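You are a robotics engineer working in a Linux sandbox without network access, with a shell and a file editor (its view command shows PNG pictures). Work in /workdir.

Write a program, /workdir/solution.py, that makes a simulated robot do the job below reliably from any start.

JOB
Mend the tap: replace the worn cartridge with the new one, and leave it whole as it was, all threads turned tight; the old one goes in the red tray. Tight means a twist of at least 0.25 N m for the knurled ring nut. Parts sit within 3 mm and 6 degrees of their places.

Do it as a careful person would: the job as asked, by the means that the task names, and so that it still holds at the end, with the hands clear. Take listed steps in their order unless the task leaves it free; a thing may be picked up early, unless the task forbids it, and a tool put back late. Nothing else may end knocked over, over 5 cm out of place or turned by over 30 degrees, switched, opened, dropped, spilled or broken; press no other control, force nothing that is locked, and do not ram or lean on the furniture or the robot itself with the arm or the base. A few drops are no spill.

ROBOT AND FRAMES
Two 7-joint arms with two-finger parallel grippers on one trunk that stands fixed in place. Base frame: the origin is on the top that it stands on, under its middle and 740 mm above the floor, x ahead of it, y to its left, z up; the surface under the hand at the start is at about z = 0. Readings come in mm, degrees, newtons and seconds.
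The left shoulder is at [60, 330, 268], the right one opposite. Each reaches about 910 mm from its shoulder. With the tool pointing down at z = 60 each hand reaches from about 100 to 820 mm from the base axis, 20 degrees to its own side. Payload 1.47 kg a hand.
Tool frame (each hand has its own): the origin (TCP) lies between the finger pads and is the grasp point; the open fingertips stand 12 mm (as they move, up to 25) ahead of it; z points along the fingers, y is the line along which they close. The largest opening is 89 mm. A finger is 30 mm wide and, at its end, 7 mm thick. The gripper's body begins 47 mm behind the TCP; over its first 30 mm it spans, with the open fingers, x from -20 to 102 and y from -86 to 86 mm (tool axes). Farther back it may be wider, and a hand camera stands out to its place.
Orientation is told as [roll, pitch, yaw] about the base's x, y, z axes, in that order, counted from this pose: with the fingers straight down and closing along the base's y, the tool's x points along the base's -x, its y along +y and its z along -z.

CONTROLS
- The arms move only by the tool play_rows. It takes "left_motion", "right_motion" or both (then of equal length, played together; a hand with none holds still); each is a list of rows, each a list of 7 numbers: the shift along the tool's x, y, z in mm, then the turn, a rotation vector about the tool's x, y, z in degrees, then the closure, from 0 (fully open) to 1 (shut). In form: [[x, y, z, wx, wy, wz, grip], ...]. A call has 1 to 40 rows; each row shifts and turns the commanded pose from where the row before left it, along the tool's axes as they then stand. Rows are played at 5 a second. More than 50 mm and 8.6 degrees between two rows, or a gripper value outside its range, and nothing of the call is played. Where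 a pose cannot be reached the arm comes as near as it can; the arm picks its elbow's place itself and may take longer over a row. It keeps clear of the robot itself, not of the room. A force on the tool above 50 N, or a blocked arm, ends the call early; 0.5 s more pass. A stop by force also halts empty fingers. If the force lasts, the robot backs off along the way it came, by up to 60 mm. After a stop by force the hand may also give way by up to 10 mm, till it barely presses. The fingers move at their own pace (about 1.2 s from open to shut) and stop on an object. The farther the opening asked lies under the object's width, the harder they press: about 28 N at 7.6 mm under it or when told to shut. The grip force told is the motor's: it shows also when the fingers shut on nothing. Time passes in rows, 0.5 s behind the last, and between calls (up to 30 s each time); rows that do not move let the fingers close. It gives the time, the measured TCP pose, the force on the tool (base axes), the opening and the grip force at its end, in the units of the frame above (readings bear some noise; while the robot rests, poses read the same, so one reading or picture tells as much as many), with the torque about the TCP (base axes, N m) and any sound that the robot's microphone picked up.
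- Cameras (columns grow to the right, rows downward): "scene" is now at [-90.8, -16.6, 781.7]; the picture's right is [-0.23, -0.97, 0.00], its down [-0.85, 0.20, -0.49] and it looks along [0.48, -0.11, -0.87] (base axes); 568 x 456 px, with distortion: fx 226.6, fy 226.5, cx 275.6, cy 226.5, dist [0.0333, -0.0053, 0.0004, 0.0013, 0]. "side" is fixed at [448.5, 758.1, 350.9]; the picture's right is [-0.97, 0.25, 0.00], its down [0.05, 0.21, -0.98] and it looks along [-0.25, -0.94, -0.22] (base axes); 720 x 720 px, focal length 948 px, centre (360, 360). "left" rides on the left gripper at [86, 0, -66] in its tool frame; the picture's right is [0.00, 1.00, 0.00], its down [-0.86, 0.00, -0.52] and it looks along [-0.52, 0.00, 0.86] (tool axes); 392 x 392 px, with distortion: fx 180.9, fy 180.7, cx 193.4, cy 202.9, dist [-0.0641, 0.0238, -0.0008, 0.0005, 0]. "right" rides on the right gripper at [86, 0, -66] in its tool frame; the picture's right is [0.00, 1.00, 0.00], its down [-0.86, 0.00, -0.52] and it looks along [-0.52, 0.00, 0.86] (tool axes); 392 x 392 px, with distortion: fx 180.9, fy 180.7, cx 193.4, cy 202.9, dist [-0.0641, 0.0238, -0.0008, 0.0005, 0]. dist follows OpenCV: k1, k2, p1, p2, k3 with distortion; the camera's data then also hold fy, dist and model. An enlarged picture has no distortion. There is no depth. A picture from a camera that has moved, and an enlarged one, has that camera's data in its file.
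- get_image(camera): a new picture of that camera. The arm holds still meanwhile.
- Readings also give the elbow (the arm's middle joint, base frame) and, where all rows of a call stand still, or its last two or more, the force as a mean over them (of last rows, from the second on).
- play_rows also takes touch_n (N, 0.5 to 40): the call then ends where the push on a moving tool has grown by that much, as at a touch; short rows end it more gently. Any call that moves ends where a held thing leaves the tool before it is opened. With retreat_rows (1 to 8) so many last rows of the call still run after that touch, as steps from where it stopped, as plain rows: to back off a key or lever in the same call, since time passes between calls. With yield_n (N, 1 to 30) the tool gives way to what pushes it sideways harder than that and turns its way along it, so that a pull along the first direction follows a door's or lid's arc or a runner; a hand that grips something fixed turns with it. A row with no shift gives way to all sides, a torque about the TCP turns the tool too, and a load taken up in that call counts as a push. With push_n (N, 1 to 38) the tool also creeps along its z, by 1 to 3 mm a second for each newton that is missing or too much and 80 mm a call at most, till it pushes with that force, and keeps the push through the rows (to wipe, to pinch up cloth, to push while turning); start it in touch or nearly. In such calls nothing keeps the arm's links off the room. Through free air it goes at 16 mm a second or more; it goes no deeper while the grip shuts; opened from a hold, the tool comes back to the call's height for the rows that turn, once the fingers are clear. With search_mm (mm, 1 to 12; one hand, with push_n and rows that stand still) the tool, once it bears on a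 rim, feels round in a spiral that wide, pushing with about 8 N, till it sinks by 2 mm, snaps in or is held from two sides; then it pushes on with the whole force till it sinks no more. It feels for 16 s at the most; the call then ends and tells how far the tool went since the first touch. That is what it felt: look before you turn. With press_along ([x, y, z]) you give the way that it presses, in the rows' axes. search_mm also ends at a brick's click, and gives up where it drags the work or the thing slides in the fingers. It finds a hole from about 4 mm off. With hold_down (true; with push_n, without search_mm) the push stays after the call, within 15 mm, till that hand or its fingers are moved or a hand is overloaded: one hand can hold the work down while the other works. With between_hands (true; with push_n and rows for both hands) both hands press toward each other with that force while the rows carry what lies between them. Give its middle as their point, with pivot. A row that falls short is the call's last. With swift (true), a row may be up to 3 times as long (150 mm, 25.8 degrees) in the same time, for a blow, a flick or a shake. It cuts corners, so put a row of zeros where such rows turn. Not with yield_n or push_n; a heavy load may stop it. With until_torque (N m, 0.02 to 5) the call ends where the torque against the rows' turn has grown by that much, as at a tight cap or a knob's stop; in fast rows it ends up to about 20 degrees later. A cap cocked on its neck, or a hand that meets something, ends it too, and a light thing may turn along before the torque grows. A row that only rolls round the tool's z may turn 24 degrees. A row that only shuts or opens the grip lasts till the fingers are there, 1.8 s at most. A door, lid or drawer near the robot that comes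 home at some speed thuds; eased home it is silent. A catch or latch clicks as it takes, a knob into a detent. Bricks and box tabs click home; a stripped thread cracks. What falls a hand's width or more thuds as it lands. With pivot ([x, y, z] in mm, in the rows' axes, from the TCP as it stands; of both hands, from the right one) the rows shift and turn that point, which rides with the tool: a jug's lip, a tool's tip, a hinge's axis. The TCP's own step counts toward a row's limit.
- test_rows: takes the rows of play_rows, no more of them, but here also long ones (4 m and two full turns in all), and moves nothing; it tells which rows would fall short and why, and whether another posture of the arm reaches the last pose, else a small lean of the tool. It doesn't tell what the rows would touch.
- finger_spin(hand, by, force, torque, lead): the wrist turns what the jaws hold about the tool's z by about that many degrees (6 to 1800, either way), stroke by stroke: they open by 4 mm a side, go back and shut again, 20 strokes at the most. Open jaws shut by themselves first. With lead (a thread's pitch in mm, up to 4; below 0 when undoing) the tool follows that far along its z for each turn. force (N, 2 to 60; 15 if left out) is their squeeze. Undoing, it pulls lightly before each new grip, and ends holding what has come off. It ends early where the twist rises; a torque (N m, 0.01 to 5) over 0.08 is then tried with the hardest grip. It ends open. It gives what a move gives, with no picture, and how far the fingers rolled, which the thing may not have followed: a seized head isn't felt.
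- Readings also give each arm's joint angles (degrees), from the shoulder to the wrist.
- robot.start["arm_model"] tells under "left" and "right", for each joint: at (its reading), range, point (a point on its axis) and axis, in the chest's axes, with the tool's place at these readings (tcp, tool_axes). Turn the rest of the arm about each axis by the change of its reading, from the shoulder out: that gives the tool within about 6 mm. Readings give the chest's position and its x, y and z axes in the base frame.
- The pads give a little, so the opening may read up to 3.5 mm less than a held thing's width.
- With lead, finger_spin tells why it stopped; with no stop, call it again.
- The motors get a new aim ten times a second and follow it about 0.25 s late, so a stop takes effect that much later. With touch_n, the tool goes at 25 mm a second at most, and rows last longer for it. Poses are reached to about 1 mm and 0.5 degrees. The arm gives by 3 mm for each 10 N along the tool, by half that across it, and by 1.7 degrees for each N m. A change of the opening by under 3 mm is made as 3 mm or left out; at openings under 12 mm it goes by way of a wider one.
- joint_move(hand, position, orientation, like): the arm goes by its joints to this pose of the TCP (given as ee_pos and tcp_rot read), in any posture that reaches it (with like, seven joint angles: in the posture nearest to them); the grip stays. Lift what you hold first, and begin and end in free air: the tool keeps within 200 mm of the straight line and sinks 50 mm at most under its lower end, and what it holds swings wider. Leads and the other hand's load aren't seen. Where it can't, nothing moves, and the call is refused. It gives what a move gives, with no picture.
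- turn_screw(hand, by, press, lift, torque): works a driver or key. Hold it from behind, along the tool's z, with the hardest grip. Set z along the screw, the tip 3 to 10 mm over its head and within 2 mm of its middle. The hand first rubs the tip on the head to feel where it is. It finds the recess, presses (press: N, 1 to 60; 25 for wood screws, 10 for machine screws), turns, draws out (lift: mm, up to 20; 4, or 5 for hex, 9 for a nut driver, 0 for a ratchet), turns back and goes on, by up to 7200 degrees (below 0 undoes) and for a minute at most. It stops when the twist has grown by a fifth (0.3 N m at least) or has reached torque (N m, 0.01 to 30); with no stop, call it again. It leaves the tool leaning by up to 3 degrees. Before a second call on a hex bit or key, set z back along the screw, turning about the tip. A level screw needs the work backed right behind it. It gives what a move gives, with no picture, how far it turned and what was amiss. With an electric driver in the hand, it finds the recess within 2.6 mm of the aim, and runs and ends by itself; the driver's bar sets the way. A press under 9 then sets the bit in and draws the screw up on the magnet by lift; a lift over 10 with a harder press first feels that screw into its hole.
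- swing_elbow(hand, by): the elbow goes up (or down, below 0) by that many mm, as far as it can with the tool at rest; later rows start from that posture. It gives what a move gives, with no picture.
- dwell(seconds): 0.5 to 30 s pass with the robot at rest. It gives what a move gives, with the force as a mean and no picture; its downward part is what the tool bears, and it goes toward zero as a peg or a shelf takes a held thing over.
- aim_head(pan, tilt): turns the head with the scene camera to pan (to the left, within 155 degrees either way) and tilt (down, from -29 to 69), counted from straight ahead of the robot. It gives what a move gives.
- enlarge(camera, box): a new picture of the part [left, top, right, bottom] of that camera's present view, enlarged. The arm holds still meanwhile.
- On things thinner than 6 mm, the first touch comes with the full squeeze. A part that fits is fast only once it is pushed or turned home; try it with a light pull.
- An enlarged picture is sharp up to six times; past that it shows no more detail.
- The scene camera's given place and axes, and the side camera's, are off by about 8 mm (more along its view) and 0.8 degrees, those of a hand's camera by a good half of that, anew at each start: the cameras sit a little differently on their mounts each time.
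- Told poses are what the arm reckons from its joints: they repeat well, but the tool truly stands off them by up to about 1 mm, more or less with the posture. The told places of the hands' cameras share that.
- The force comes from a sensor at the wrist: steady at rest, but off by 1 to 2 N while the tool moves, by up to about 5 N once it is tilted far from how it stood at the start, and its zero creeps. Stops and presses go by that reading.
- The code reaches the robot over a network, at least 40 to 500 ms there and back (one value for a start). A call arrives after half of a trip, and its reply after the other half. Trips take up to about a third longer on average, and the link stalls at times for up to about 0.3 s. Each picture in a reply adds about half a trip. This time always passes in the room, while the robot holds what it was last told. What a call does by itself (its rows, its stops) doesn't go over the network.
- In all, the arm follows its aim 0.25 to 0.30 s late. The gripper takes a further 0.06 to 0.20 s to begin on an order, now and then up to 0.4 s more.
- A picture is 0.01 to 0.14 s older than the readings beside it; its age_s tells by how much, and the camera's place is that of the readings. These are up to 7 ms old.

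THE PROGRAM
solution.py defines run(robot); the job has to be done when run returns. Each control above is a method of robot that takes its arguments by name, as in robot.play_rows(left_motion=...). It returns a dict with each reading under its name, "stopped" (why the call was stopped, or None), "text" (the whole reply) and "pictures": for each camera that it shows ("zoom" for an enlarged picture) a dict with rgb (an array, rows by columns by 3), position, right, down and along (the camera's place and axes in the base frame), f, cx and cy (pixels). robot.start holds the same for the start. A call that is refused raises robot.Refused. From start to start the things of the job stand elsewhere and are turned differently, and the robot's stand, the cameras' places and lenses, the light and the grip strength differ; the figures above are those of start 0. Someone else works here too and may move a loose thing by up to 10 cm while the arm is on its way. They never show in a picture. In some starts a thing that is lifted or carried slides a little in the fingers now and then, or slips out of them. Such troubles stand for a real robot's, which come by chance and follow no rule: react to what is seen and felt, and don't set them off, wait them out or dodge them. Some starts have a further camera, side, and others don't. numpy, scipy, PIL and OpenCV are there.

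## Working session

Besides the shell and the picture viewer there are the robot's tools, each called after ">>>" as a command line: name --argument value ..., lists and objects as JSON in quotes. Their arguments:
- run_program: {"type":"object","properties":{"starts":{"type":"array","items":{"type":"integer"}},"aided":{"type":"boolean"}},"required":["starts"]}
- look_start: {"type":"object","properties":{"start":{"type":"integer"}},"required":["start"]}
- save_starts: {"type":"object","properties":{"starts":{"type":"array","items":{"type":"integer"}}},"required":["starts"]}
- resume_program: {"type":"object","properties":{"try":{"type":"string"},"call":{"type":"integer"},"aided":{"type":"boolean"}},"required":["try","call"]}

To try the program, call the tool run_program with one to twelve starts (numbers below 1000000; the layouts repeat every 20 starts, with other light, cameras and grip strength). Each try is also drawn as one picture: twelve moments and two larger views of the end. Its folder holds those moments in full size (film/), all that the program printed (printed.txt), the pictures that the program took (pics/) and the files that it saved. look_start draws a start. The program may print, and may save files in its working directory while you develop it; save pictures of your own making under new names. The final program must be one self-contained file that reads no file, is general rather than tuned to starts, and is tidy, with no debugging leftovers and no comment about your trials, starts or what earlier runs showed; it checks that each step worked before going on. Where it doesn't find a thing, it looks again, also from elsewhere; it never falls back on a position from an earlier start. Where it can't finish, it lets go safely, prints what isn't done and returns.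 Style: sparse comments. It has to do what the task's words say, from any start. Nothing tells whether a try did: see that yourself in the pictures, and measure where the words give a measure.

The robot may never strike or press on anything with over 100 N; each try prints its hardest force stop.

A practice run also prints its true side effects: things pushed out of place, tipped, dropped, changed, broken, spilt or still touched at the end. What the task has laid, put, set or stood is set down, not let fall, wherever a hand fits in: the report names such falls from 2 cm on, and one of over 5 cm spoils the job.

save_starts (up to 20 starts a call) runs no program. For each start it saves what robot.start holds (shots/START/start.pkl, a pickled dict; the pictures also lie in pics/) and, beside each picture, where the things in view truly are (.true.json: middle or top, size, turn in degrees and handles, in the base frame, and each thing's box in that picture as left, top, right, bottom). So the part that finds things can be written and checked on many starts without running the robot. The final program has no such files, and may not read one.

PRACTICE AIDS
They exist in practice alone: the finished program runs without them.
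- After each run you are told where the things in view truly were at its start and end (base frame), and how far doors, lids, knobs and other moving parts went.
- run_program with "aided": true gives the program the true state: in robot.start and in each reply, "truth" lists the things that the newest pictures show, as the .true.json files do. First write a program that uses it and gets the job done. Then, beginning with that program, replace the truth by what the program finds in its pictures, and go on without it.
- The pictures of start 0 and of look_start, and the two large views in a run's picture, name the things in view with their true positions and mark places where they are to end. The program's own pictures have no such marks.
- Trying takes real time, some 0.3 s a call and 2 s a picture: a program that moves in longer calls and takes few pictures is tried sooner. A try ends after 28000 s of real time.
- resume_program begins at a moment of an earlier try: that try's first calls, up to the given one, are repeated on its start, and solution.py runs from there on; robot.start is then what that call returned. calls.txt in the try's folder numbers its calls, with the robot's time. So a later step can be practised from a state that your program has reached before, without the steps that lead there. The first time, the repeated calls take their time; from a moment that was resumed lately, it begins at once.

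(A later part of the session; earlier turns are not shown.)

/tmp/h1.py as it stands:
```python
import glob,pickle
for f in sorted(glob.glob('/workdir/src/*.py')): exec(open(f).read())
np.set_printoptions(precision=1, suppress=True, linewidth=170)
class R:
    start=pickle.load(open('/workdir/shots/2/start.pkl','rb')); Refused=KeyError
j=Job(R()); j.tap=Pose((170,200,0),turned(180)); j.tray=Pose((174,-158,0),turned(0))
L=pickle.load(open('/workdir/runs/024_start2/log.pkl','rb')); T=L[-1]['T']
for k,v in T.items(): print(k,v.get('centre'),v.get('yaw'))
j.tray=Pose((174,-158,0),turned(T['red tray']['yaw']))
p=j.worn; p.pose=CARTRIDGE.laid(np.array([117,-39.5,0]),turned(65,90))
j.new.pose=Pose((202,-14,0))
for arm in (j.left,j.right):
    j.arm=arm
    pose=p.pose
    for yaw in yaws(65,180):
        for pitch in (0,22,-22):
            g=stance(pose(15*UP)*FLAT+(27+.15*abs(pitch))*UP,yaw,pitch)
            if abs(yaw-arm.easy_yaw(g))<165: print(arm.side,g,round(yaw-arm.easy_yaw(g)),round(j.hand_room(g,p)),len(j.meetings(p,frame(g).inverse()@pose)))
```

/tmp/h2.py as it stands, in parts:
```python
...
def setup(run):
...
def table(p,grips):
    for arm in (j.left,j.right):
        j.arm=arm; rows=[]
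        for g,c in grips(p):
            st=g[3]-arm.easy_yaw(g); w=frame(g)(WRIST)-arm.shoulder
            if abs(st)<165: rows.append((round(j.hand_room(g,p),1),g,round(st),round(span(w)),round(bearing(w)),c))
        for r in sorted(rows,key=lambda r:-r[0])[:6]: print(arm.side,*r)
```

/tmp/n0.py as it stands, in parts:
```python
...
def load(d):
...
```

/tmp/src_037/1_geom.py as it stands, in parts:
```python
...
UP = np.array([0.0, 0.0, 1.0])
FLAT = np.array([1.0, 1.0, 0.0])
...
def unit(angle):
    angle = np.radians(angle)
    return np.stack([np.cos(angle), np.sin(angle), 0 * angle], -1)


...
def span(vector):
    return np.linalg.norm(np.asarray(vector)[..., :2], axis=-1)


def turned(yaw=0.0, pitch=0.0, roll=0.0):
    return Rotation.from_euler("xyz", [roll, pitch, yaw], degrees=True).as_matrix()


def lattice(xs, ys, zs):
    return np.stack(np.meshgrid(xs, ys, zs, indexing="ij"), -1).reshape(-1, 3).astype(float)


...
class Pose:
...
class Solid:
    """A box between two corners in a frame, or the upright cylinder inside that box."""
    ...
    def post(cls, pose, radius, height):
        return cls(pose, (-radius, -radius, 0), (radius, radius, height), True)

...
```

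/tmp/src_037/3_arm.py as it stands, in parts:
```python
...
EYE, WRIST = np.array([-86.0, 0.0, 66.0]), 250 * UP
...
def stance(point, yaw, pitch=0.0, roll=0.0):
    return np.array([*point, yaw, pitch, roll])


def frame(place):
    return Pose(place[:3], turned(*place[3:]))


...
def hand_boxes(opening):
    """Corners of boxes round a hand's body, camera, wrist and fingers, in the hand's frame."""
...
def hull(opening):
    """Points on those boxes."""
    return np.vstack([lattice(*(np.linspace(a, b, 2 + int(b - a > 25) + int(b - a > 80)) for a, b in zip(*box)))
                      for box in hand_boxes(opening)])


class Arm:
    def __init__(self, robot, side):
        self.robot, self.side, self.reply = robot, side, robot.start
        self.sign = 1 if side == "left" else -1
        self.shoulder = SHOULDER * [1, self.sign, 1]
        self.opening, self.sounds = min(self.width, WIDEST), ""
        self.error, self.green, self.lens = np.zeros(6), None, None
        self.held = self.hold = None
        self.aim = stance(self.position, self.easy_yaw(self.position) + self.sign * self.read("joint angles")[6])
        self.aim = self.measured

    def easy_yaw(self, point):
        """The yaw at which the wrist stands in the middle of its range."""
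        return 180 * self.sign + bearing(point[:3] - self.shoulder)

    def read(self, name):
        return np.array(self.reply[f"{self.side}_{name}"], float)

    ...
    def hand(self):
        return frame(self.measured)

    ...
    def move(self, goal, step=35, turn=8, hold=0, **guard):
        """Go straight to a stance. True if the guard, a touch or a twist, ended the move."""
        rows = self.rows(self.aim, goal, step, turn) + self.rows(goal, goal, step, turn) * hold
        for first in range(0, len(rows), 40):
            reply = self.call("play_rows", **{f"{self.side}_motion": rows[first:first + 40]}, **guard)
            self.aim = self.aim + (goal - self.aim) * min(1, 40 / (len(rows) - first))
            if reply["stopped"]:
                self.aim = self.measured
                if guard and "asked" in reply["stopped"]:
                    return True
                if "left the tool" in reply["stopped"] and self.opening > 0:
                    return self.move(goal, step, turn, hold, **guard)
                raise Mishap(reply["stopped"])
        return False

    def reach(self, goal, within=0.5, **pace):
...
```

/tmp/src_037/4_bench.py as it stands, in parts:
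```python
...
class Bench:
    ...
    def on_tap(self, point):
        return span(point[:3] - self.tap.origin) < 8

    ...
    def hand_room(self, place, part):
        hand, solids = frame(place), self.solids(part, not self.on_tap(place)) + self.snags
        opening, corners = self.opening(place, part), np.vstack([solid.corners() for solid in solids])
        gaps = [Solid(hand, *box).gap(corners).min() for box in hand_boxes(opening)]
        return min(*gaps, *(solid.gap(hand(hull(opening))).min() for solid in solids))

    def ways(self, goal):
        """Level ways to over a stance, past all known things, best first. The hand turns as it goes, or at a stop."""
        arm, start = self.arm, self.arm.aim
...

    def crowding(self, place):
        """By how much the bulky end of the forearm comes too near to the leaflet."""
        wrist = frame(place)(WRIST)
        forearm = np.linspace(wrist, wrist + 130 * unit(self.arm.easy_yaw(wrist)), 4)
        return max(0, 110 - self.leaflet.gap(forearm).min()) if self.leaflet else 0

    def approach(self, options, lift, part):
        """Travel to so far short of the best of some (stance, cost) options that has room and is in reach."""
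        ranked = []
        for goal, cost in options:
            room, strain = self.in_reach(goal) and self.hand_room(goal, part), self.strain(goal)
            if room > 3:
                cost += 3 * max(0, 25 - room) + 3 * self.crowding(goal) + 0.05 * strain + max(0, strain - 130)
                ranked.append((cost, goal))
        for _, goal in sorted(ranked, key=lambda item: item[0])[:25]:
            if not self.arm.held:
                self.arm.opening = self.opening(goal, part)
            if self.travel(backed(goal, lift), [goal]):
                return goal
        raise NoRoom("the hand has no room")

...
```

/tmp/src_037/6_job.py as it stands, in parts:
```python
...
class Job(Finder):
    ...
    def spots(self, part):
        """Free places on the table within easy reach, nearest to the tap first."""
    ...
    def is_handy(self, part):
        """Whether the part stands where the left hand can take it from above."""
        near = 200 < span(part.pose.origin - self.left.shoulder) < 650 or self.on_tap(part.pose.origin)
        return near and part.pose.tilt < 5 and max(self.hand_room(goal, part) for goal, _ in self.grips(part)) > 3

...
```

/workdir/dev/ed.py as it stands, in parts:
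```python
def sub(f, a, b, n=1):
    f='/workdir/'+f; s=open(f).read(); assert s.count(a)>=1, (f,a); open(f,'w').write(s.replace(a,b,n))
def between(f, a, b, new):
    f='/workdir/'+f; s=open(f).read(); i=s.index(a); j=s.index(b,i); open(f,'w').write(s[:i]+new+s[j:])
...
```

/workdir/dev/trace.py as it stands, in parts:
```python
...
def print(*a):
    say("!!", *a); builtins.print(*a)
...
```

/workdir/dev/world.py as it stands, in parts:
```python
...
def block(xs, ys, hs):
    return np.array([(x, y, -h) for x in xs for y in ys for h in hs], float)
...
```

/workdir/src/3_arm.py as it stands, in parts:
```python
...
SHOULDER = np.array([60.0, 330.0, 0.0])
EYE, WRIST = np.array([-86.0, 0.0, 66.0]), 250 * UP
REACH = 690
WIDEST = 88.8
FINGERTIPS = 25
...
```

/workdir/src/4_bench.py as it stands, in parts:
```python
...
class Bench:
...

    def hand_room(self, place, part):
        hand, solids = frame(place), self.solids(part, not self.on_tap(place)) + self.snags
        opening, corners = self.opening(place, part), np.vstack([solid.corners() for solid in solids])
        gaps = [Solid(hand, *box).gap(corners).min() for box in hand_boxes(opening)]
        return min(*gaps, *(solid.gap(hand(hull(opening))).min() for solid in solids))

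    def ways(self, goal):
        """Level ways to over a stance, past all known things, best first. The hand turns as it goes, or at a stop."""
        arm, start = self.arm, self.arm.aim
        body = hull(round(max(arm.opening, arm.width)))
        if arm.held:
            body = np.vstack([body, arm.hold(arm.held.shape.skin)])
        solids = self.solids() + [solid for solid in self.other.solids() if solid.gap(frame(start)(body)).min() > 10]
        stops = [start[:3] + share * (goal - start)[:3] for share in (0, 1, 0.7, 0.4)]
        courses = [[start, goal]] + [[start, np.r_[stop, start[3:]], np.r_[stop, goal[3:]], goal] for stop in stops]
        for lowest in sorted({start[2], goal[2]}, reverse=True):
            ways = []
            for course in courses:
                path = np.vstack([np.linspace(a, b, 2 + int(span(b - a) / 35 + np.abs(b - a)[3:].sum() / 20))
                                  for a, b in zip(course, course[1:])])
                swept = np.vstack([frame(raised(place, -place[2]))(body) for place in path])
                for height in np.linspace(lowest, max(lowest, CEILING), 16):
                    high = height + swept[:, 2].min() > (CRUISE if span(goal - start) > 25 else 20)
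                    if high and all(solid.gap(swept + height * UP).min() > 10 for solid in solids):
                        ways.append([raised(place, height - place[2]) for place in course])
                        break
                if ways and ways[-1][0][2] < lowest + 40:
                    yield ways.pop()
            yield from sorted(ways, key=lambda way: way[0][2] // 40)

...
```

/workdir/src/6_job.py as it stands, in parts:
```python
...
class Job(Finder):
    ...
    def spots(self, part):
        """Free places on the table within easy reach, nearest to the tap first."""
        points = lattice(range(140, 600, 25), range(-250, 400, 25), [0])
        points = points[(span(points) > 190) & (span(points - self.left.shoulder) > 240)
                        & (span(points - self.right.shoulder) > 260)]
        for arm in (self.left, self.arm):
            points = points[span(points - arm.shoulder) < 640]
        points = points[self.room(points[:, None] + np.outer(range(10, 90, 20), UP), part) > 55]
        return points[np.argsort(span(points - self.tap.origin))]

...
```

```bash
cd /workdir; ls runs/037_start122 runs/037_start122/film; cat src/2_vision.py
```

```text
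runs/037_start122:
calls.txt
film
film.png
log.pkl
log.txt
pics
printed.txt
solution.py

runs/037_start122/film:
00_0s.png
01_25s.png
02_62s.png
03_88s.png
04_132s.png
05_163s.png
06_232s.png
07_293s.png
08_405s.png
09_507s.png
10_666s.png
11_729s.png


# Vision

class View:
    """A picture whose camera is corrected by a mounting error: a shift and a turn in its own axes."""

    def __init__(self, picture, error, green):
        self.picture, self.green = picture, green
        axes = np.array([picture["right"], picture["down"], picture["along"]], float).T
        self.camera = Pose(picture["position"], axes) @ Pose(error[:3], turned(*error[:2:-1]))
        self.eye, self.axes = self.camera.origin, self.camera.axes
        self.fields = {}

    def project(self, points):
        local = (np.asarray(points) - self.eye) @ self.axes
        depth = np.maximum(local[..., 2], 1)
        x, y = np.clip(local[..., 0] / depth, -2, 2), np.clip(local[..., 1] / depth, -2, 2)
        if "dist" in self.picture:
            k1, k2, p1, p2, k3 = self.picture["dist"]
            r2 = x * x + y * y
            gain = 1 + r2 * (k1 + r2 * (k2 + r2 * k3))
            x, y = (x * gain + 2 * p1 * x * y + p2 * (r2 + 2 * x * x),
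                    y * gain + 2 * p2 * x * y + p1 * (r2 + 2 * y * y))
        f = self.picture["f"]
        return np.stack([f * x + self.picture["cx"], self.picture.get("fy", f) * y + self.picture["cy"]], -1)

    def scale(self, point):
        return self.picture["f"] / ((point - self.eye) @ self.axes[:, 2])

    def sample(self, image, points):
        """Values of an image under a two-dimensional array of points; zero outside the picture."""
        return cv2.remap(np.float32(image), np.float32(self.project(points)), None, cv2.INTER_LINEAR)

    def logs(self, blur):
        return np.log(cv2.GaussianBlur(np.float32(self.picture["rgb"]), (0, 0), blur) + 8)

    def tint(self):
        logs = self.logs(0.8)
        return np.dstack([logs[..., 0] - logs[..., 1], logs[..., 2] - logs[..., 1]]) - self.green

    def table_tint(self):
        """The tint of the table, which is the least red of the large surfaces."""
        tints = self.tint()[:220].reshape(-1, 2)
        rough = np.median(tints[tints[:, 0] < np.percentile(tints[:, 0], 20)], 0)
        return np.median(tints[span(tints - rough) < 0.1], 0)

    def colour(self, *names):
        """Where any of the named colours shows. Chrome is what has none of the others."""
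        red, blue = np.moveaxis(self.tint(), -1, 0)
        colours = {"table": np.hypot(red - 0.02, blue - 0.01) < 0.09,
                   "wood": (abs(red - 0.34) < 0.13) & (abs(blue + 0.21) < 0.18),
                   "red": (red > 0.45) & (blue > -0.15),
                   "blue": blue - red > 0.35,
                   "brass": (blue < -0.45) & (red > 0.1)}
        colours.update(chrome=~np.any([*colours.values()], 0), paper=np.hypot(red - 0.16, blue - 0.13) < 0.09)
        return np.any([colours[name] for name in names], 0)

    def edges(self, blur):
        """Edge direction as a unit vector at twice its angle, so that light and dark sides agree."""
        if blur not in self.fields:
            logs = self.logs(1.4)
            gx, gy = cv2.Sobel(logs, -1, 1, 0) / 8, cv2.Sobel(logs, -1, 0, 1) / 8
            xx, yy, xy = (gx * gx).sum(2), (gy * gy).sum(2), (gx * gy).sum(2)
            field = np.dstack([yy - xx, -2 * xy]) / (xx + yy + 0.03 ** 2)[..., None]
            self.fields[blur] = cv2.GaussianBlur(field, (0, 0), blur)
        return self.fields[blur]

    def bare(self, *colours):
        """Where a surface of such a colour shows with nothing on it, not even chrome that mirrors it."""
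        return ndimage.binary_erosion(self.colour(*colours) & (span(self.edges(0.8)) < 0.4), iterations=4)

    def agreement(self, outline, pose, shifts, blur):
        """How well the picture's edges follow an outline at a pose, for each of the shifts."""
        points = pose(outline[0])
        along = self.project(points + 0.1 * outline[1] @ pose.axes.T) - self.project(points)
        angle = 2 * np.arctan2(along[:, 1], along[:, 0])
        found = self.sample(self.edges(blur), points + shifts[:, None])
        return (found[..., 0] @ np.cos(angle) + found[..., 1] @ np.sin(angle)) / len(points)


def fits(views, shape, guesses, reach, frees):
    """Poses near the guesses that fit the views best, each with a score from 0 to 1.

    Each entry of frees names what is refined: shifts along x, y, z and turns a, b, c about them.
    """
    def outlines(pose):
        return [shape.outline(pose.inverse()(view.eye)) for view in views]

    def scores(lines, pose, shifts, blur):
        return np.mean([view.agreement(line, pose, shifts, blur) for view, line in zip(views, lines)], 0)

    def varied(pose, free, values):
        change = np.zeros(6)
        change[["xyzabc".index(name) for name in free]] = values
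        turn = Rotation.from_rotvec(np.radians(2 * change[3:])).as_matrix()
        return Pose(pose.origin + change[:3], turn @ pose.axes)

    def refine(pose, free):
        for blur, size in ((coarse, step), (0.8, 0.5)):
            lines = outlines(pose)
            simplex = size * np.vstack([np.zeros(len(free)), np.eye(len(free))])
            best = minimize(lambda x: -scores(lines, varied(pose, free, x), np.zeros((1, 3)), blur)[0], simplex[0],
                            method="Nelder-Mead", bounds=[(-10, 10)] * len(free),
                            options=dict(initial_simplex=simplex, xatol=0.05, fatol=1e-3))
            pose = varied(pose, free, best.x)
        return pose, -best.fun

    step, coarse = (1.5, 2.5) if max(reach) <= 12 else (2, 2.5) if len(views) > 1 else (2.5, 5)
    shifts = lattice(*(around(r, step) for r in reach))
    rough = []
    for guess in guesses:
        values = scores(outlines(guess), guess, shifts, coarse)
        rough.append((Pose(guess.origin + shifts[values.argmax()], guess.axes), values.max()))
    rough.sort(key=lambda item: -item[1])
    tilts = [round(pose.tilt) for pose, _ in rough]
    return [refine(pose, free) for rank, (pose, _) in enumerate(rough) for free in frees
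            if rank < 4 or tilts[:rank].count(tilts[rank]) < 2]


def best_of(scored):
    return max(scored, key=lambda item: item[1])


def fit(views, shape, guesses, reach, free):
    return best_of(fits(views, shape, guesses, reach, [free]))


def find_lug(view, pose):
    """The cartridge's pose turned so that x points at its red lug, or None if no lug shows."""
    lug = lattice((15.5, 16.7, 17.8), np.linspace(-2.2, 2.2, 7), (32, 35, 38, 40))
    points = np.array([pose(lug @ turned(angle).T) for angle in range(360)])
    red = view.sample(np.clip(view.tint()[..., 0] / 0.5, 0, 1) * ~view.colour("brass"), points).mean(1)
    contrast = red - np.maximum(np.roll(red, 25), np.roll(red, -25))
    peak = int(ndimage.gaussian_filter1d(contrast, 2, mode="wrap").argmax())
    return Pose(pose.origin, pose.axes @ turned(peak)) if contrast[peak] > 0.35 else None


class Plan:
    """Colours of several views laid on a level plane, except where a sheet stands in the way."""

    STEP = 4
    XS, YS = np.arange(-100, 860, STEP), np.arange(-700, 700, STEP)

    def __init__(self, views, height, sheet=None):
        self.views, self.sheet = views, sheet
        self.points = lattice(self.XS, self.YS, [height]).reshape(len(self.XS), len(self.YS), 3)

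    def visible(self, view):
        if not self.sheet:
            return True
        eye, points = self.sheet.back(view.eye), self.sheet.back(self.points)
        share = np.clip(eye[0] / (eye[0] - points[..., :1] + 1e-9), 0, 1)
        return self.sheet.gap(self.sheet.pose(eye + share * (points - eye))) > 1

    def layer(self, colour):
        return np.max([view.sample(view.colour(colour), self.points) * self.visible(view) for view in self.views], 0)

    def match(self, patches, headings, region, least):
        """The pose at which patches (colour, weight, x0, x1, half width) collect most, or None if too little."""
        offsets = around(260, self.STEP)
        window = lattice(offsets, offsets, [0]).reshape(len(offsets), len(offsets), 3)
        layers = {colour: self.layer(colour) for colour, *_ in patches}
        allowed, best = region.gap(self.points) <= 0, (None, least)
        for heading in headings:
            x, y = window @ unit(heading), window @ unit(heading + 90)
            total = 0
            for colour, weight, x0, x1, half in patches:
                kernel = np.float32((x > x0) & (x < x1) & (abs(y) < half))
                total = total + cv2.filter2D(layers[colour], -1, kernel * weight / kernel.sum())
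            total = np.where(allowed, total, -1)
            if total.max() > best[1]:
                near = ndimage.label(total > total.max() - 0.01)[0]
                place = self.points[near == near.flat[total.argmax()]].mean(0) * FLAT
                best = Pose(place, turned(heading)), total.max()
        return best[0]
```

View /workdir/runs/037_start122/film/10_666s.png

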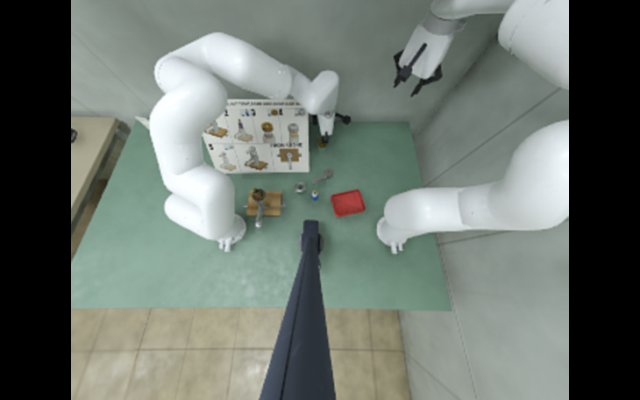

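```bash
cd /workdir; for r in 014_start10 020_start4 021_start12 022_start1 022_start8 025_start2 031_start13 035_start1; do echo == $r; grep -m2 -B2 "leant" runs/$r/log.txt | grep -v test_rows | cut -c1-200 | head -5; done
```

```text
== 014_start10
!!travel: t=279.5 pos=[438.3 285.1 316.1] rpy=[ 0.  -0.5 59.4] cz=150.0 F=[ 0.6 -0.1  0.7] T=[0.03 0.08 0.01] w=40.0 gf=0.1  ["left hand out of reach, approached as far as the arm can: row 12 (row 12:
!!travel: t=280.5 pos=[438.2 284.9 316.4] rpy=[ 0.  -0.4 59.4] cz=150.0 F=[ 0.4 -0.3  0.5] T=[0.06 0.06 0.01] w=40.0 gf=0.0  ["left hand out of reach, approached as far as the arm can: row 1 (row 1: t
!!short: t=281.6 pos=[438.1 284.7 312.9] rpy=[-0.4 -0.5 59.5] cz=312.9 F=[ 0.3 -0.1  0.5] T=[0.03 0.04 0.  ] w=40.0 gf=0.1  ["left hand out of reach, approached as far as the arm can: row 1 (row 1: th
!!touch: t=283.6 pos=[435.4 285.9 313.5] rpy=[-1.3 -0.6 59.8] cz=313.5 F=[ 0.9 -0.3  0.4] T=[0.04 0.11 0.01] w=40.0 gf=0.1  ['the left upper arm leant on something, up to 73 N', 'hardest press of base
== 020_start4
    search ring nut {'name': 'knurled ring nut', 'centre': [233.0, -129.0, 9.0], 'size': [44.0, 44.0, 18.0], 'yaw': 12.0, 'tilt': 180, 'foot_top_z': [0.0, 18.0]} 
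        approach ring nut [ 238.  -122.3   27.5   50.6   58. ] strain -61 room 4 q [  24.6   20.9   25.2  131.    74.1   51.1 -142.6] 
   #321 play_rows ['the left wrist leant on something, up to 10 N']
   #322 play_rows ['the left wrist leant on something, up to 9 N']
== 021_start12
   #118 play_rows ['the left wrist leant on something, up to 44 N', 'stopped in row 6 (left hand): the arm was blocked (hand on something outside); the commanded pose is now the measured one']
   #119 play_rows ['the left wrist leant on something, up to 9 N']
== 022_start1
  inspect lever hold [  0.5   0.6 -23.3] 0.3 err [-0.7 -0.8 -0.4] -0.1deg 
approach lever [440. -75. 150. 135.   0.   0.] strain 2 room 99 q [ 44.   20.6   3.3 103.4  -1.4  56.2   3. ] 
   #66 play_rows ['the left forearm leant on something, up to 36 N', 'stopped in row 8 (left hand): the arm was blocked; the commanded pose is now the measured one']
== 022_start8
  inspect lever hold [  0.9   0.  -22.5] 0.8 err [-0.2  0.  -0.7] 0.4deg 
approach lever [540.  50. 150. 150.   0.   0.] strain 0 room 58 q [ 10.9  22.3  22.1 102.8  -9.8  56.9   6.9] 
   #71 play_rows ['the left wrist leant on something, up to 27 N', 'stopped in row 8 (left hand): the arm was blocked; the commanded pose is now the measured one']
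== 025_start2
   #724 play_rows ['the left upper arm leant on something, up to 42 N', 'stopped in row 6 (left hand): the arm was blocked (upper arm on something outside); the commanded pose is now the measured one'
        approach RAISED Mishap('stopped in row 6 (left hand): the arm was blocked (upper arm on something outside); the commanded pose is now the measured one') #724 t=1651 at l [155.2  77.6 290.  386
!! lever: stopped in row 6 (left hand): the arm was blocked (upper arm on something outside); the commanded pose is now the measured one
   #725 play_rows ['the left upper arm leant on something, up to 7 N']
== 031_start13
right [ 470.4 -405.1  330.   -39.6    0.    -0.2] [-165.3   13.   157.9  112.8   -5.1   79.5 -146.3] True
  stow  left [289.8 400.3 329.9 179.9  -0.3   0.2] q [  40.1  -24.5  -38.9  118.1  164.9  -82.  -174. ] left [289.8 400.3 329.9 179.9  -0.3   0.2] q [  40.1  -24.5  -38.9  118.1  164.9  -82.  -174. ] 
   #7 play_rows ['the right wrist leant on something, up to 23 N', 'stopped in row 7 (right hand): the arm was blocked (hand on something outside); the commanded pose is now the measured one']
== 035_start1
      stow  right [ 469.7 -355.6  329.5  -39.9    0.1    0.3] q [  16.7  -14.1  -17.9  114.3   -4.1   79.2 -140. ] left [299.6  19.4 338.1  -0.2  43.6  -2.9] q [  26.9    7.9    8.4   94.2   27.   111
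        approach new cartridge [439.7 -25.2  27.  196.9   0.7   0. ] strain 60 room 40 q [  8.7  20.7  37.5 114.5 -17.5  49.9  72.5] 
   #408 play_rows ['the left forearm leant on something, up to 56 N', 'stopped in row 16 (left hand): the arm was blocked (forearm on something outside); the commanded pose is now the measured one']
```

```bash
cd /workdir; cat > /tmp/m2.py <<'E'
exec(open('/tmp/h2.py').read())
import re,os
s=pickle.load(open('/workdir/shots/1/start.pkl','rb'))
def chain(q,side='left'):
    m=s['arm_model'][side]; P=np.array(m['point']+[m['tcp']],float); A=np.array(m['axis'],float)
    for i in range(7):
        Rm=Rotation.from_rotvec(np.radians(q[i]-m['at'][i])*A[i]).as_matrix()
        P[i+1:]=(P[i+1:]-P[i])@Rm.T+P[i]; A[i+1:]=A[i+1:]@Rm.T
    return P+[0,0,268],A
def sheet(T):
    n=unit(T['yaw']+90); c=np.array(T['centre'])*FLAT
    return Pose(c-96.5*n,turned(T['yaw']+90,27))(lattice([0],np.linspace(-210,210,85),np.linspace(0,297,60)))
def case(run,q,tcp,side='left'):
    T=pickle.load(open(f'runs/{run}/log.pkl','rb'))[0]['T']['leaflet']; pts=sheet(T)
    P,A=chain(np.array(q,float),side); P=P+(np.array(tcp)-P[-1])
    w=P[5]; a5=A[4]; a6=A[5]; c=np.cross(a5,a6)
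    loc=(pts-w)@np.array([a5,a6,c]).T
    d=np.linalg.norm(loc[:,1:],axis=1)+np.maximum(loc[:,0],0)+np.maximum(-loc[:,0]-300,0)
    k=d.argmin(); k2=np.linalg.norm(loc,axis=1).argmin(); k3=np.linalg.norm(loc-[0,80,0],axis=1).argmin()
    print(run,'w',w,'a5',a5*10,'a6',a6*10,'c',c*10,'near axis',loc[k],'near w',loc[k2],'near bulge',loc[k3], 'model', frame(stance(tcp,0))(WRIST))
case('037_start122',[27.4,30.3,16.2,101.6,-10.9,49.8,-40.7],(489,-49,68))
case('035_start1',[8.7,20.7,37.5,114.5,-17.5,49.9,72.5],(440,-25,35))
case('022_start1',[44,20.6,3.3,103.4,-1.4,56.2,3],(440,-75,45))
for side in ('left','right'):
    P,A=chain(np.array([10,20,0,110,0,50,0.]),side); print(side,P,A[5])
E
python3 /tmp/m2.py | tail -22; grep -A1 -m1 leant runs/035_start1/log.txt | cut -c1-260; grep -A1 -m1 leant runs/022_start1/log.txt | cut -c1-260
```

```text
037_start122 w [438.7   6.8 315. ] a5 [-5.1  5.7  6.5] a6 [7.5 6.6 0. ] c [-4.3  4.9 -7.6] near axis [-33.   21.3  38.2] near w [-33.   21.3  38.2] near bulge [-9.8 47.2 58. ] model [489. -49. 318.]
035_start1 w [393.8  35.9 281.6] a5 [-4.4  6.3  6.4] a6 [8.3 5.6 0.2] c [-3.5  5.4 -7.7] near axis [ 7.3 72.9 53.3] near w [13.4 79.  35.1] near bulge [13.4 79.  35.1] model [440. -25. 285.]
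022_start1 w [389.4 -19.2 292. ] a5 [-5.6  6.2  5.6] a6 [7.4 6.7 0. ] c [-3.7  4.1 -8.3] near axis [ 34.  123.2  55.9] near w [ 34.  123.2  55.9] near bulge [ 34.  123.2  55.9] model [440. -75. 295.]
left [[ 60.  330.  268. ]
 [ 60.  330.  268. ]
 [158.7 312.6 543.3]
 [207.3 304.  525.4]
 [514.7 249.8 364.6]
 [514.7 249.8 364.6]
 [589.6 236.7 267.7]
 [589.6 236.7 117.9]] [0.2 1.  0. ]
right [[  60.  -330.   268. ]
 [  60.  -330.   268. ]
 [ 158.7 -312.5  543.3]
 [ 207.3 -304.1  525.3]
 [ 514.7 -249.9  364.6]
 [ 514.7 -249.9  364.6]
 [ 589.6 -236.7  267.6]
 [ 589.6 -236.7  117.8]] [-0.2  1.  -0. ]
   #408 play_rows ['the left forearm leant on something, up to 56 N', 'stopped in row 16 (left hand): the arm was blocked (forearm on something outside); the commanded pose is now the measured one']
      park RAISED Mishap('stopped in row 16 (left hand): the arm was blocked (forearm on something outside); the commanded pose is now the measured one') #408 t=736 at l [448.8 -30.3  31.3 197.3   1.9   1.4] F=[-0.1  0.2 -1.1] w=78.0 []
   #66 play_rows ['the left forearm leant on something, up to 36 N', 'stopped in row 8 (left hand): the arm was blocked; the commanded pose is now the measured one']
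!!EXC Traceback (most recent call last):
```

```bash
cd /workdir; cat > /tmp/m3.py <<'E'
exec(open('/tmp/h2.py').read())
import re,os
rows=[]
def gap(leaf,g,arm):
    wrist=frame(g)(WRIST)
    pts=Pose(wrist,turned(arm.easy_yaw(wrist)))([(76,0,0),(76,-45,0),(76,-90,0),(130,0,30),(180,0,60)])
    return leaf.gap(pts).min()-55
for run in sorted(os.listdir('runs')):
    if run[:3] not in ('029','030','035','036','037'): continue
    txt=open(f'runs/{run}/log.txt').read()
    T=pickle.load(open(f'runs/{run}/log.pkl','rb'))[0]['T'].get('leaflet')
    if not T: continue
    lf=np.array(re.findall(r'leaflet \[(.*?)\]',txt)[-1].split(),float); leaf=Solid(Pose(lf,turned(T['yaw']+90,27)),(0,-225,-100),(200,225,305))
    seen=set()
    for m in re.finditer(r'approach (.*?) \[(.*?)\] strain (\S+) .*? q \[(.*?)\]',txt):
        g=np.array(m[2].split(),float)
        arm=min((j.left,j.right),key=lambda a:abs(g[3]-a.easy_yaw(g)-float(m[3])))
        key=(m[1],round(g[0]/10),round(g[1]/10),round(g[2]/10))
        if key in seen: continue
        seen.add(key)
        rows.append((round(gap(leaf,g,arm)),run,arm.side,m[1],g))
rows.sort(key=lambda r:r[0])
for r in rows[:32]: print(*r)
print(len(rows))
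E
python3 /tmp/m3.py | tail -33
```

```text
-48 037_start122 left ring nut [489.3 -49.6  24.   90.8   0.    0. ]
-47 029_start62 left ring nut [431.9 -49.9  24.   90.8   0.    0. ]
-46 035_start1 left new cartridge [439.7 -25.2  27.  196.9   0.7   0. ]
-37 029_start62 left ring nut [415.4 -75.2  24.  131.2   0.    0. ]
-34 035_start1 left new cartridge [491.4  50.   30.3  91.4 -22.    0. ]
-23 035_start1 left new cartridge [469.2 -50.9  27.  107.2   0.    0. ]
-17 037_start114 left lever [390.3   0.2  23.3 135.   -0.4   0. ]
-14 030_start14 left lever [390.6  25.1  22.8 137.3   0.    0. ]
-3 035_start15 left new cartridge [ 478.9 -166.4   27.7  130.2   31.8    0. ]
-2 035_start1 left new cartridge [437.5 -74.4  27.  162.3   0.    0. ]
-1 035_start15 left new cartridge [ 541.8 -153.5   27.   105.9    0.     0. ]
1 035_start1 left new cartridge [511.7  43.9  61.8  90.  -22.    0. ]
1 037_start112 left dome [ 389.9 -174.5   26.4  123.2   -0.1    0. ]
1 037_start112 left dome [ 390.6 -175.4   26.1  123.3    0.     0. ]
2 029_start61 left ring nut [364.2 -49.3  24.  128.8   0.    0. ]
2 035_start1 left ring nut [365.7 -50.4  24.  128.8   0.    0. ]
2 037_start121 left ring nut [365.2 -50.   24.  128.8   0.    0. ]
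2 037_start122 left ring nut [ 365.7 -127.2   30.2  100.8    0.     0. ]
3 035_start13 left ring nut [ 465.1 -100.2   24.   133.3    0.     0. ]
3 037_start113 left ring nut [ 465.5 -100.5   24.   133.3    0.     0. ]
7 035_start1 left new cartridge [521.3  37.   62.4  90.  -22.    0. ]
13 037_start121 left new cartridge [392.4  36.2  67.   62.    0.    0. ]
14 029_start61 left new cartridge [391.2  36.8  67.   62.    0.    0. ]
14 029_start69 left ring nut [464.8  -0.6  24.  140.8   0.    0. ]
16 035_start1 left new cartridge [441.2 -75.9  31.7 163.2 -24.6   0. ]
16 037_start116 left ring nut [ 415.7 -125.5   24.    98.     0.     0. ]
17 035_start1 left new cartridge [391.6  34.4  67.   62.    0.    0. ]
18 037_start122 left ring nut [417.1 -98.7  30.3 150.   22.    0. ]
21 030_start8 left dome [490.6  75.   26.6 149.3  -0.4   0. ]
21 030_start8 left dome [491.3  74.4  26.1 149.3   0.    0. ]
22 029_start68 left dome [489.9  75.5  26.5 149.3  -0.4   0. ]
22 029_start68 left dome [490.9  74.6  26.1 149.1   0.    0. ]
1517
```

```bash
cd /workdir; grep "approach ring nut \[431.9\|approach ring nut \[415.4" runs/029_start62/log.txt | cut -c1-200 | head -4; grep "lay_out" runs/029_start62/log.txt | tail -1 | cut -c1-300; cat >> /tmp/m2.py <<'E'
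print(pickle.load(open('runs/029_start62/log.pkl','rb'))[0]['T']['leaflet'], pickle.load(open('runs/029_start62/log.pkl','rb'))[-1]['T']['leaflet'])
print(pickle.load(open('runs/035_start1/log.pkl','rb'))[0]['T']['leaflet'])
print(pickle.load(open('runs/037_start114/log.pkl','rb'))[0]['T']['leaflet'])
E
python3 /tmp/m2.py | tail -3;  grep "approach lever \[390" runs/037_start114/log.txt | cut -c1-200; grep "approach new cartridge \[491.4\|approach new cartridge \[469.2" runs/035_start1/log.txt | cut -c1-200; grep -n "leant" runs/035_start1/log.txt | cut -c1-150
```

```text
    approach ring nut [415.4 -75.2  24.  131.2   0.    0. ] strain -0 room 24 q [ 30.7  21.6  19.5 110.   -8.7  49.6   5.8] 
      approach ring nut [431.9 -49.9  24.   90.8   0.    0. ] strain -44 room 15 q [ 24.8  24.   22.5 112.8 -12.8  45.7 -34.7] 
  lay_out  views 3 tap (array([169.9, 200.5,   0. ]), 180) [-0.1  0.5] tray [ 174. -158.    0.] [ 1. -3.] leaflet [310.  233.5   0. ] new [196.  -8.   0.] [-6.  7.] 
{'name': 'leaflet', 'centre': [414.0, 230.0, 133.0], 'size': [420.0, 193.0, 265.0], 'yaw': -89.0, 'tilt': 0, 'foot_top_z': [0.0, 265.0]} {'name': 'leaflet', 'centre': [416.0, 229.0, 133.0], 'size': [420.0, 193.0, 265.0], 'yaw': -88.0, 'tilt': 0, 'foot_top_z': [0.0, 265.0]}
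{'name': 'leaflet', 'centre': [462.0, 320.0, 133.0], 'size': [420.0, 193.0, 265.0], 'yaw': -106.0, 'tilt': 0, 'foot_top_z': [0.0, 265.0]}
{'name': 'leaflet', 'centre': [487.0, 345.0, 133.0], 'size': [420.0, 193.0, 265.0], 'yaw': -111.0, 'tilt': 0, 'foot_top_z': [0.0, 265.0]}
    approach lever [390.3   0.2  23.3 135.   -0.4   0. ] strain -0 room 69 q [ 40.3   8.7   4.5 126.7  -0.4  44.7   0.3] 
        approach new cartridge [491.4  50.   30.3  91.4 -22.    0. ] strain -56 room 3 q [ 19.   35.1  27.9  95.9 -32.6  72.7 -28.6] 
        approach new cartridge [469.2 -50.9  27.  107.2   0.    0. ] strain -30 room 35 q [ 35.8  26.8   8.  105.7  -4.8  48.1 -26.7] 
134:   #408 play_rows ['the left forearm leant on something, up to 56 N', 'stopped in row 16 (left hand): the arm was blocked (forearm on something ou
```

```bash
cd /workdir; grep -A6 "approach ring nut \[431.9\|approach ring nut \[415.4" runs/029_start62/log.txt | grep -v test_rows | cut -c1-200 | head -24; ls runs/029_start62/film runs/035_start1/film; grep -n "^40[6-9]" runs/035_start1/calls.txt | cut -c1-200
```

```text
    approach ring nut [415.4 -75.2  24.  131.2   0.    0. ] strain -0 room 24 q [ 30.7  21.6  19.5 110.   -8.7  49.6   5.8] 
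   #173 play_rows ['stopped in row 5 (left hand): the held thing left the tool; the commanded pose is now the measured one']
  park RAISED Mishap('stopped in row 5 (left hand): the held thing left the tool; the commanded pose is now the measured one') #173 t=260 at l [415.6 -74.9  53.5 131.3   0.1   0.5] F=[-0.3 -0.3 -0.1] 
!! ring nut: stopped in row 5 (left hand): the held thing left the tool; the commanded pose is now the measured one
      release ring nut #175 t=264 at l [415.6 -74.8  53.6 131.3   0.1   0.5] F=[-0.3 -0.3 -0.1] w=63.4 
      stow  right [ 469.7 -304.5  330.3  -39.9    0.     0.2] q [  12.5  -13.6   -7.8  114.3   -1.8   79.  -134.9] left [414.9 -74.9 204.9 131.3   0.2   0.5] q [ 29.6  14.9  21.  103.2  -5.4  62.7   3
    free_hands  #178 t=266 at l [414.9 -74.9 204.9 131.3   0.2   0.5] F=[-0.6 -0.2 -0.1] w=63.4 
--
      approach ring nut [431.9 -49.9  24.   90.8   0.    0. ] strain -44 room 15 q [ 24.8  24.   22.5 112.8 -12.8  45.7 -34.7] 
      sight ring nut [0.88] [431.7 -50.1   0. ] 0.8 err [-0.3 -0.1  0. ] 
    grasp ring nut #196 t=288 at l [432.1 -50.4  24.2  90.7  -0.1   0. ] F=[-0.6 -0.2  0.6] w=43.6 
      sight ring nut [0.79] [431.3 -50.7  41.5] 0.9 err [-0.7 -0.7  1.5] 
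      sight ring nut [0.76] [431.5 -48.9  39.8] 0.9 err [-0.5  1.1 -0.2] 
    inspect ring nut hold [  1.1   0.1 -24.2] -89.9 err [-0.5  1.1 -0.2] 
    approach ring nut [415.8 -75.8  24.2 131.2  -0.1   0. ] strain -0 room 24 q [ 31.7  21.8  18.6 109.5  -8.8  50.3   6.1] 
runs/029_start62/film:
00_0s.png
01_23s.png
02_59s.png
03_84s.png
04_125s.png
05_162s.png
06_233s.png
07_290s.png
08_397s.png
09_490s.png
10_638s.png
11_695s.png

runs/035_start1/film:
00_0s.png
01_45s.png
02_97s.png
03_157s.png
04_256s.png
05_397s.png
06_550s.png
07_724s.png
08_896s.png
09_1107s.png
10_1371s.png
11_1609s.png
406:406 730.4 s play_rows
407:407 731.7 s play_rows
408:408 736.0 s play_rows
409:409 738.5 s play_rows
```

```bash
cd /workdir; python3 -c "
from PIL import Image
a=Image.open('runs/029_start62/film/07_290s.png').crop((120,0,440,260)).resize((768,624),Image.LANCZOS); b=Image.open('runs/035_start1/film/07_724s.png').crop((120,0,440,260)).resize((768,624),Image.LANCZOS)
c=Image.new('RGB',(1536,624)); c.paste(a,(0,0)); c.paste(b,(768,0)); c.save('/tmp/v.png')"
```

```text
(no output)
```

View /tmp/v.png

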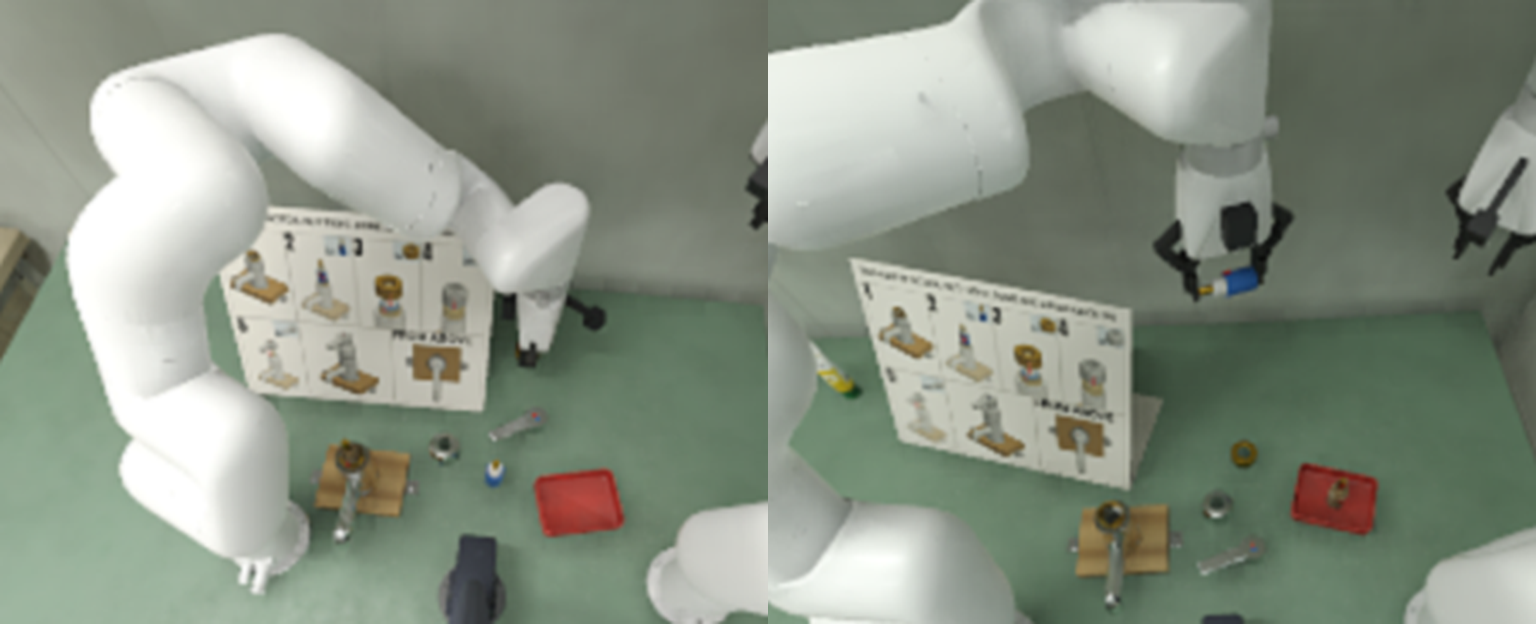

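```bash
cd /workdir; cat > /tmp/e1.py <<'E'
exec(open('/workdir/dev/ed.py').read())
sub(A,"""EYE, WRIST = np.array([-86.0, 0.0, 66.0]), 250 * UP
""","""EYE, WRIST = np.array([-86.0, 0.0, 66.0]), 250 * UP
FOREARM = ((76, 0, 0), (76, -45, 0), (76, -90, 0), (130, 0, 30), (180, 0, 60))  # from the wrist, x to the shoulder
""")
sub(B,"""        gaps = [Solid(hand, *box).gap(corners).min() for box in hand_boxes(opening)]
""","""        gaps = [Solid(hand, *box).gap(corners).min() for box in hand_boxes(opening)]
        if self.leaflet:
            forearm = Pose(hand(WRIST), turned(self.arm.easy_yaw(hand(WRIST))))(FOREARM)
            gaps.append(self.leaflet.gap(forearm).min() - 50)
""")
between(B,"    def crowding(self, place):","    def approach(self","")
sub(B," + 3 * self.crowding(goal)","")
E
cat dev/ed.py; python3 /tmp/e1.py; grep -n "def approach" -B6 -A12 src/4_bench.py; cat > /tmp/m4.py <<'E'
exec(open('/tmp/h2.py').read())
def fg(g):
    h=frame(g); return round(j.leaflet.gap(Pose(h(WRIST),turned(j.arm.easy_yaw(h(WRIST))))(FOREARM)).min()-50)
L=setup('037_start122')
for z in (84,68,57,24): print(z, fg(stance((489,-49,z),90)))
j.nut.pose=Pose((489,-49,0)); print(j.is_handy(j.nut)); table(j.nut,j.awkward_grips)
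L=setup('035_start1')
for z in (67,45,36,27): print(z, fg(stance((440,-25,z),90)), fg(stance((440,-75,z),90)))
print(fg(stance((392,36,67),62)))
E
python3 /tmp/m4.py | tail -23
```

```text
def sub(f, a, b, n=1):
    f='/workdir/'+f; s=open(f).read(); assert s.count(a)>=1, (f,a); open(f,'w').write(s.replace(a,b,n))
def between(f, a, b, new):
    f='/workdir/'+f; s=open(f).read(); i=s.index(a); j=s.index(b,i); open(f,'w').write(s[:i]+new+s[j:])
G,V,A,B,S,J,T='src/1_geom.py','src/2_vision.py','src/3_arm.py','src/4_bench.py','src/5_search.py','src/6_job.py','dev/trace.py'
148-        return abs(place[3] - self.arm.easy_yaw(place))
149-
150-    def in_reach(self, place):
151-        wrist = frame(place)(WRIST) - self.arm.shoulder
152-        return self.strain(place) < 165 and span(wrist) < REACH and abs(bearing(wrist)) < 105
153-
154:    def approach(self, options, lift, part):
155-        """Travel to so far short of the best of some (stance, cost) options that has room and is in reach."""
156-        ranked = []
157-        for goal, cost in options:
158-            room, strain = self.in_reach(goal) and self.hand_room(goal, part), self.strain(goal)
159-            if room > 3:
160-                cost += 3 * max(0, 25 - room) + 0.05 * strain + max(0, strain - 130)
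161-                ranked.append((cost, goal))
162-        for _, goal in sorted(ranked, key=lambda item: item[0])[:25]:
163-            if not self.arm.held:
164-                self.arm.opening = self.opening(goal, part)
165-            if self.travel(backed(goal, lift), [goal]):
166-                return goal
84 13
68 -3
57 -14
24 -45
False
left -7.6 [489.  -49.   30.3 105.  -22.    0. ] -34 653 -46 22
left -9.0 [489.  -49.   30.3  90.  -22.    0. ] -49 638 -48 22
left -9.0 [489.  -49.   30.3 120.  -22.    0. ] -19 662 -44 22
left -14.3 [489.  -49.   30.3  75.  -22.    0. ] -64 620 -49 22
left -17.1 [489.  -49.   30.3   0.  -22.    0. ] -139 506 -48 22
left -17.1 [489.  -49.   30.3 180.   22.    0. ] 41 506 -48 22
right 37.3 [ 489.   -49.    30.3 -270.   -22.     0. ] -123 468 24 22
right 30.3 [ 489.   -49.    30.3 -255.   -22.     0. ] -108 492 23 22
right 28.0 [ 489.   -49.    30.3 -285.   -22.     0. ] -138 447 25 22
right 20.7 [ 489.   -49.    30.3 -300.   -22.     0. ] -153 431 28 22
right 9.9 [ 489.  -49.   27. -270.    0.    0.] -123 513 33 0
right 4.5 [ 489.   -49.    30.3 -240.   -22.     0. ] -93 516 23 22
67 108 135
45 102 130
36 100 129
27 98 127
109
```

```bash
cd /workdir; cat > /tmp/e2.py <<'E'
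exec(open('/workdir/dev/ed.py').read())
sub(A,"""        self.held = self.hold = None
""","""        self.held = self.hold = None
        self.blocks = []  # where the wrist was when the arm met something unknown
""")
sub(A,"""                    return self.move(goal, step, turn, hold, **guard)
""","""                    return self.move(goal, step, turn, hold, **guard)
                if "blocked" in reply["stopped"]:
                    self.blocks.append(Solid.post(Pose(self.hand(WRIST) - 100 * UP), 40, 120))
""")
between(B,"    def hand_room(self","    def ways(self",'''    def arm_room(self, arm, wrist):
        forearm = Pose(wrist, turned(arm.easy_yaw(wrist)))(FOREARM)
        room = self.leaflet.gap(forearm).min() - 50 if self.leaflet else np.inf
        return min([room, *(block.gap(wrist) for block in arm.blocks)])

    def hand_room(self, place, part):
        hand, solids = frame(place), self.solids(part, not self.on_tap(place)) + self.snags
        opening, corners = self.opening(place, part), np.vstack([solid.corners() for solid in solids])
        gaps = [Solid(hand, *box).gap(corners).min() for box in hand_boxes(opening)]
        gaps += [solid.gap(hand(hull(opening))).min() for solid in solids]
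        return min(*gaps, self.arm_room(self.arm, hand(WRIST)))

''')
sub(J,"""            points = points[span(points - arm.shoulder) < 640]
""","""            points = points[span(points - arm.shoulder) < 640]
            points = points[[self.arm_room(arm, point + WRIST + 20 * UP) > 15 for point in points]]
""")
E
python3 /tmp/e2.py; cat /tmp/k4.py; ls runs | tail -30 | tr '\n' ' '
```

```text
exec(open('/tmp/h2.py').read())
import os
for run in sorted(os.listdir('runs')):
    if not (run.startswith('029') or run.startswith('035')): continue
    L=setup(run); T=L[0]['T'] or L[1]['T']
    for p in j.parts: p.pose=None
    t=[r['T']['new cartridge'] for r in L if 'new cartridge' in r['T']][0]; j.new.pose=Pose(np.array(t['centre'])*FLAT)
    out=[]
    for p in (j.lever,j.dome,j.nut):
        s=j.spots(p); out.append((len(s),s[0][:2].astype(int).tolist(),int(span(s[0]-j.tap.origin)))); p.pose=Pose(s[0])
    j.arm=j.right; n=len(j.spots(j.worn)); j.arm=j.left
    print(run,j.tap.origin[:2].astype(int),out,n)
# meetings for typical grips
for p,pose in ((j.new,CARTRIDGE.laid(np.array([350.,0,0]),turned(30,90))),(j.nut,NUT.laid(np.array([350.,0,0]),turned(30,90))),(j.nut,NUT.laid(np.array([350.,0,0]),turned(30,180))),(j.dome,DOME.laid(np.array([350.,0,0]),turned(30,90))),(j.dome,DOME.laid(np.array([350.,0,0]),turned(30,180))),(j.lever,LEVER.laid(np.array([350.,0,0]),turned(30,0,90))),(j.lever,LEVER.laid(np.array([350.,0,0]),turned(30,7,180)))):
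    p.pose=pose; print(p.name,round(pose.tilt),sorted({(round(girth(p.shape,frame(g).inverse()@pose)),int(c)) for g,c in j.awkward_grips(p)},key=lambda x:x[1]))
035_start15 035_start3 035_start4 035_start5 035_start6 035_start7 036_start100 036_start101 036_start102 036_start103 036_start104 036_start105 036_start106 036_start107 036_start108 036_start109 036_start110 036_start111 037_start112 037_start113 037_start114 037_start115 037_start116 037_start117 037_start118 037_start119 037_start120 037_start121 037_start122 037_start123 
```

```bash
cd /workdir; cat > /tmp/m5.py <<'E'
exec(open('/tmp/h2.py').read())
import os
done=set()
for run in sorted(os.listdir('runs'),reverse=True):
    if run[:3] not in ('037','036'): continue
    k=int(run.split('start')[1])%20
    if k in done: continue
    done.add(k)
    L=setup(run)
    for p in j.parts: p.pose=None
    t=[r['T']['new cartridge'] for r in L if 'new cartridge' in r['T']][0]; j.new.pose=Pose(np.array(t['centre'])*FLAT)
    out=[]
    for p in (j.lever,j.dome,j.nut):
        s=j.spots(p); out.append((len(s),s[0][:2].astype(int).tolist(),int(span(s[0]-j.tap.origin)))); p.pose=Pose(s[0])
    j.arm=j.right; n=len(j.spots(j.worn)); j.arm=j.left
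    print(k,j.tap.origin[:2].astype(int),out,n,'tap',round(j.arm_room(j.left,j.tap(129*UP)+WRIST)),'new',round(j.arm_room(j.left,j.new.pose(67*UP)+WRIST)),'tray',round(j.arm_room(j.left,j.tray(70*UP)+WRIST)))
E
python3 /tmp/m5.py | tail -20
```

```text
3 [169 150] [(69, [290, 150], 120), (57, [290, 250], 156), (56, [340, 75], 185)] 54 tap 246 new 184 tray 202
2 [170 200] [(34, [240, 75], 143), (32, [265, -50], 267), (22, [340, -100], 344)] 14 tap 227 new 146 tray 173
1 [219 150] [(41, [290, 25], 143), (30, [215, 0], 150), (22, [315, -50], 221)] 18 tap 208 new 17 tray 172
0 [319  50] [(78, [390, 175], 142), (70, [390, -75], 143), (64, [315, 200], 149)] 10 tap 240 new 292 tray 258
19 [269 100] [(56, [390, 100], 120), (50, [340, 225], 142), (34, [365, -100], 222)] 13 tap 274 new 167 tray 245
18 [170 149] [(105, [290, 75], 140), (90, [290, 225], 140), (85, [265, 0], 176)] 78 tap 269 new 175 tray 278
17 [170 149] [(28, [240, -75], 235), (18, [265, -150], 314), (9, [365, -150], 357)] 3 tap 209 new 123 tray 239
16 [220 149] [(30, [340, 150], 119), (29, [315, 300], 178), (20, [365, 375], 268)] 19 tap 278 new 196 tray 164
15 [170 149] [(52, [240, 25], 142), (39, [265, -50], 220), (29, [340, -100], 301)] 16 tap 206 new 227 tray 216
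14 [220 149] [(77, [340, 100], 129), (71, [315, 25], 156), (62, [265, -75], 229)] 50 tap 211 new 119 tray 198
13 [269  99] [(44, [290, 250], 151), (40, [340, -100], 211), (23, [315, 325], 229)] 20 tap 215 new 122 tray 231
12 [170 100] [(20, [265, -25], 156), (17, [290, -100], 233), (10, [290, -200], 323)] 2 tap 153 new 138 tray 204Traceback (most recent call last):
  File "/tmp/m5.py", line 9, in <module>
    L=setup(run)
  File "<string>", line 4, in setup
KeyError: 'red tray'
```

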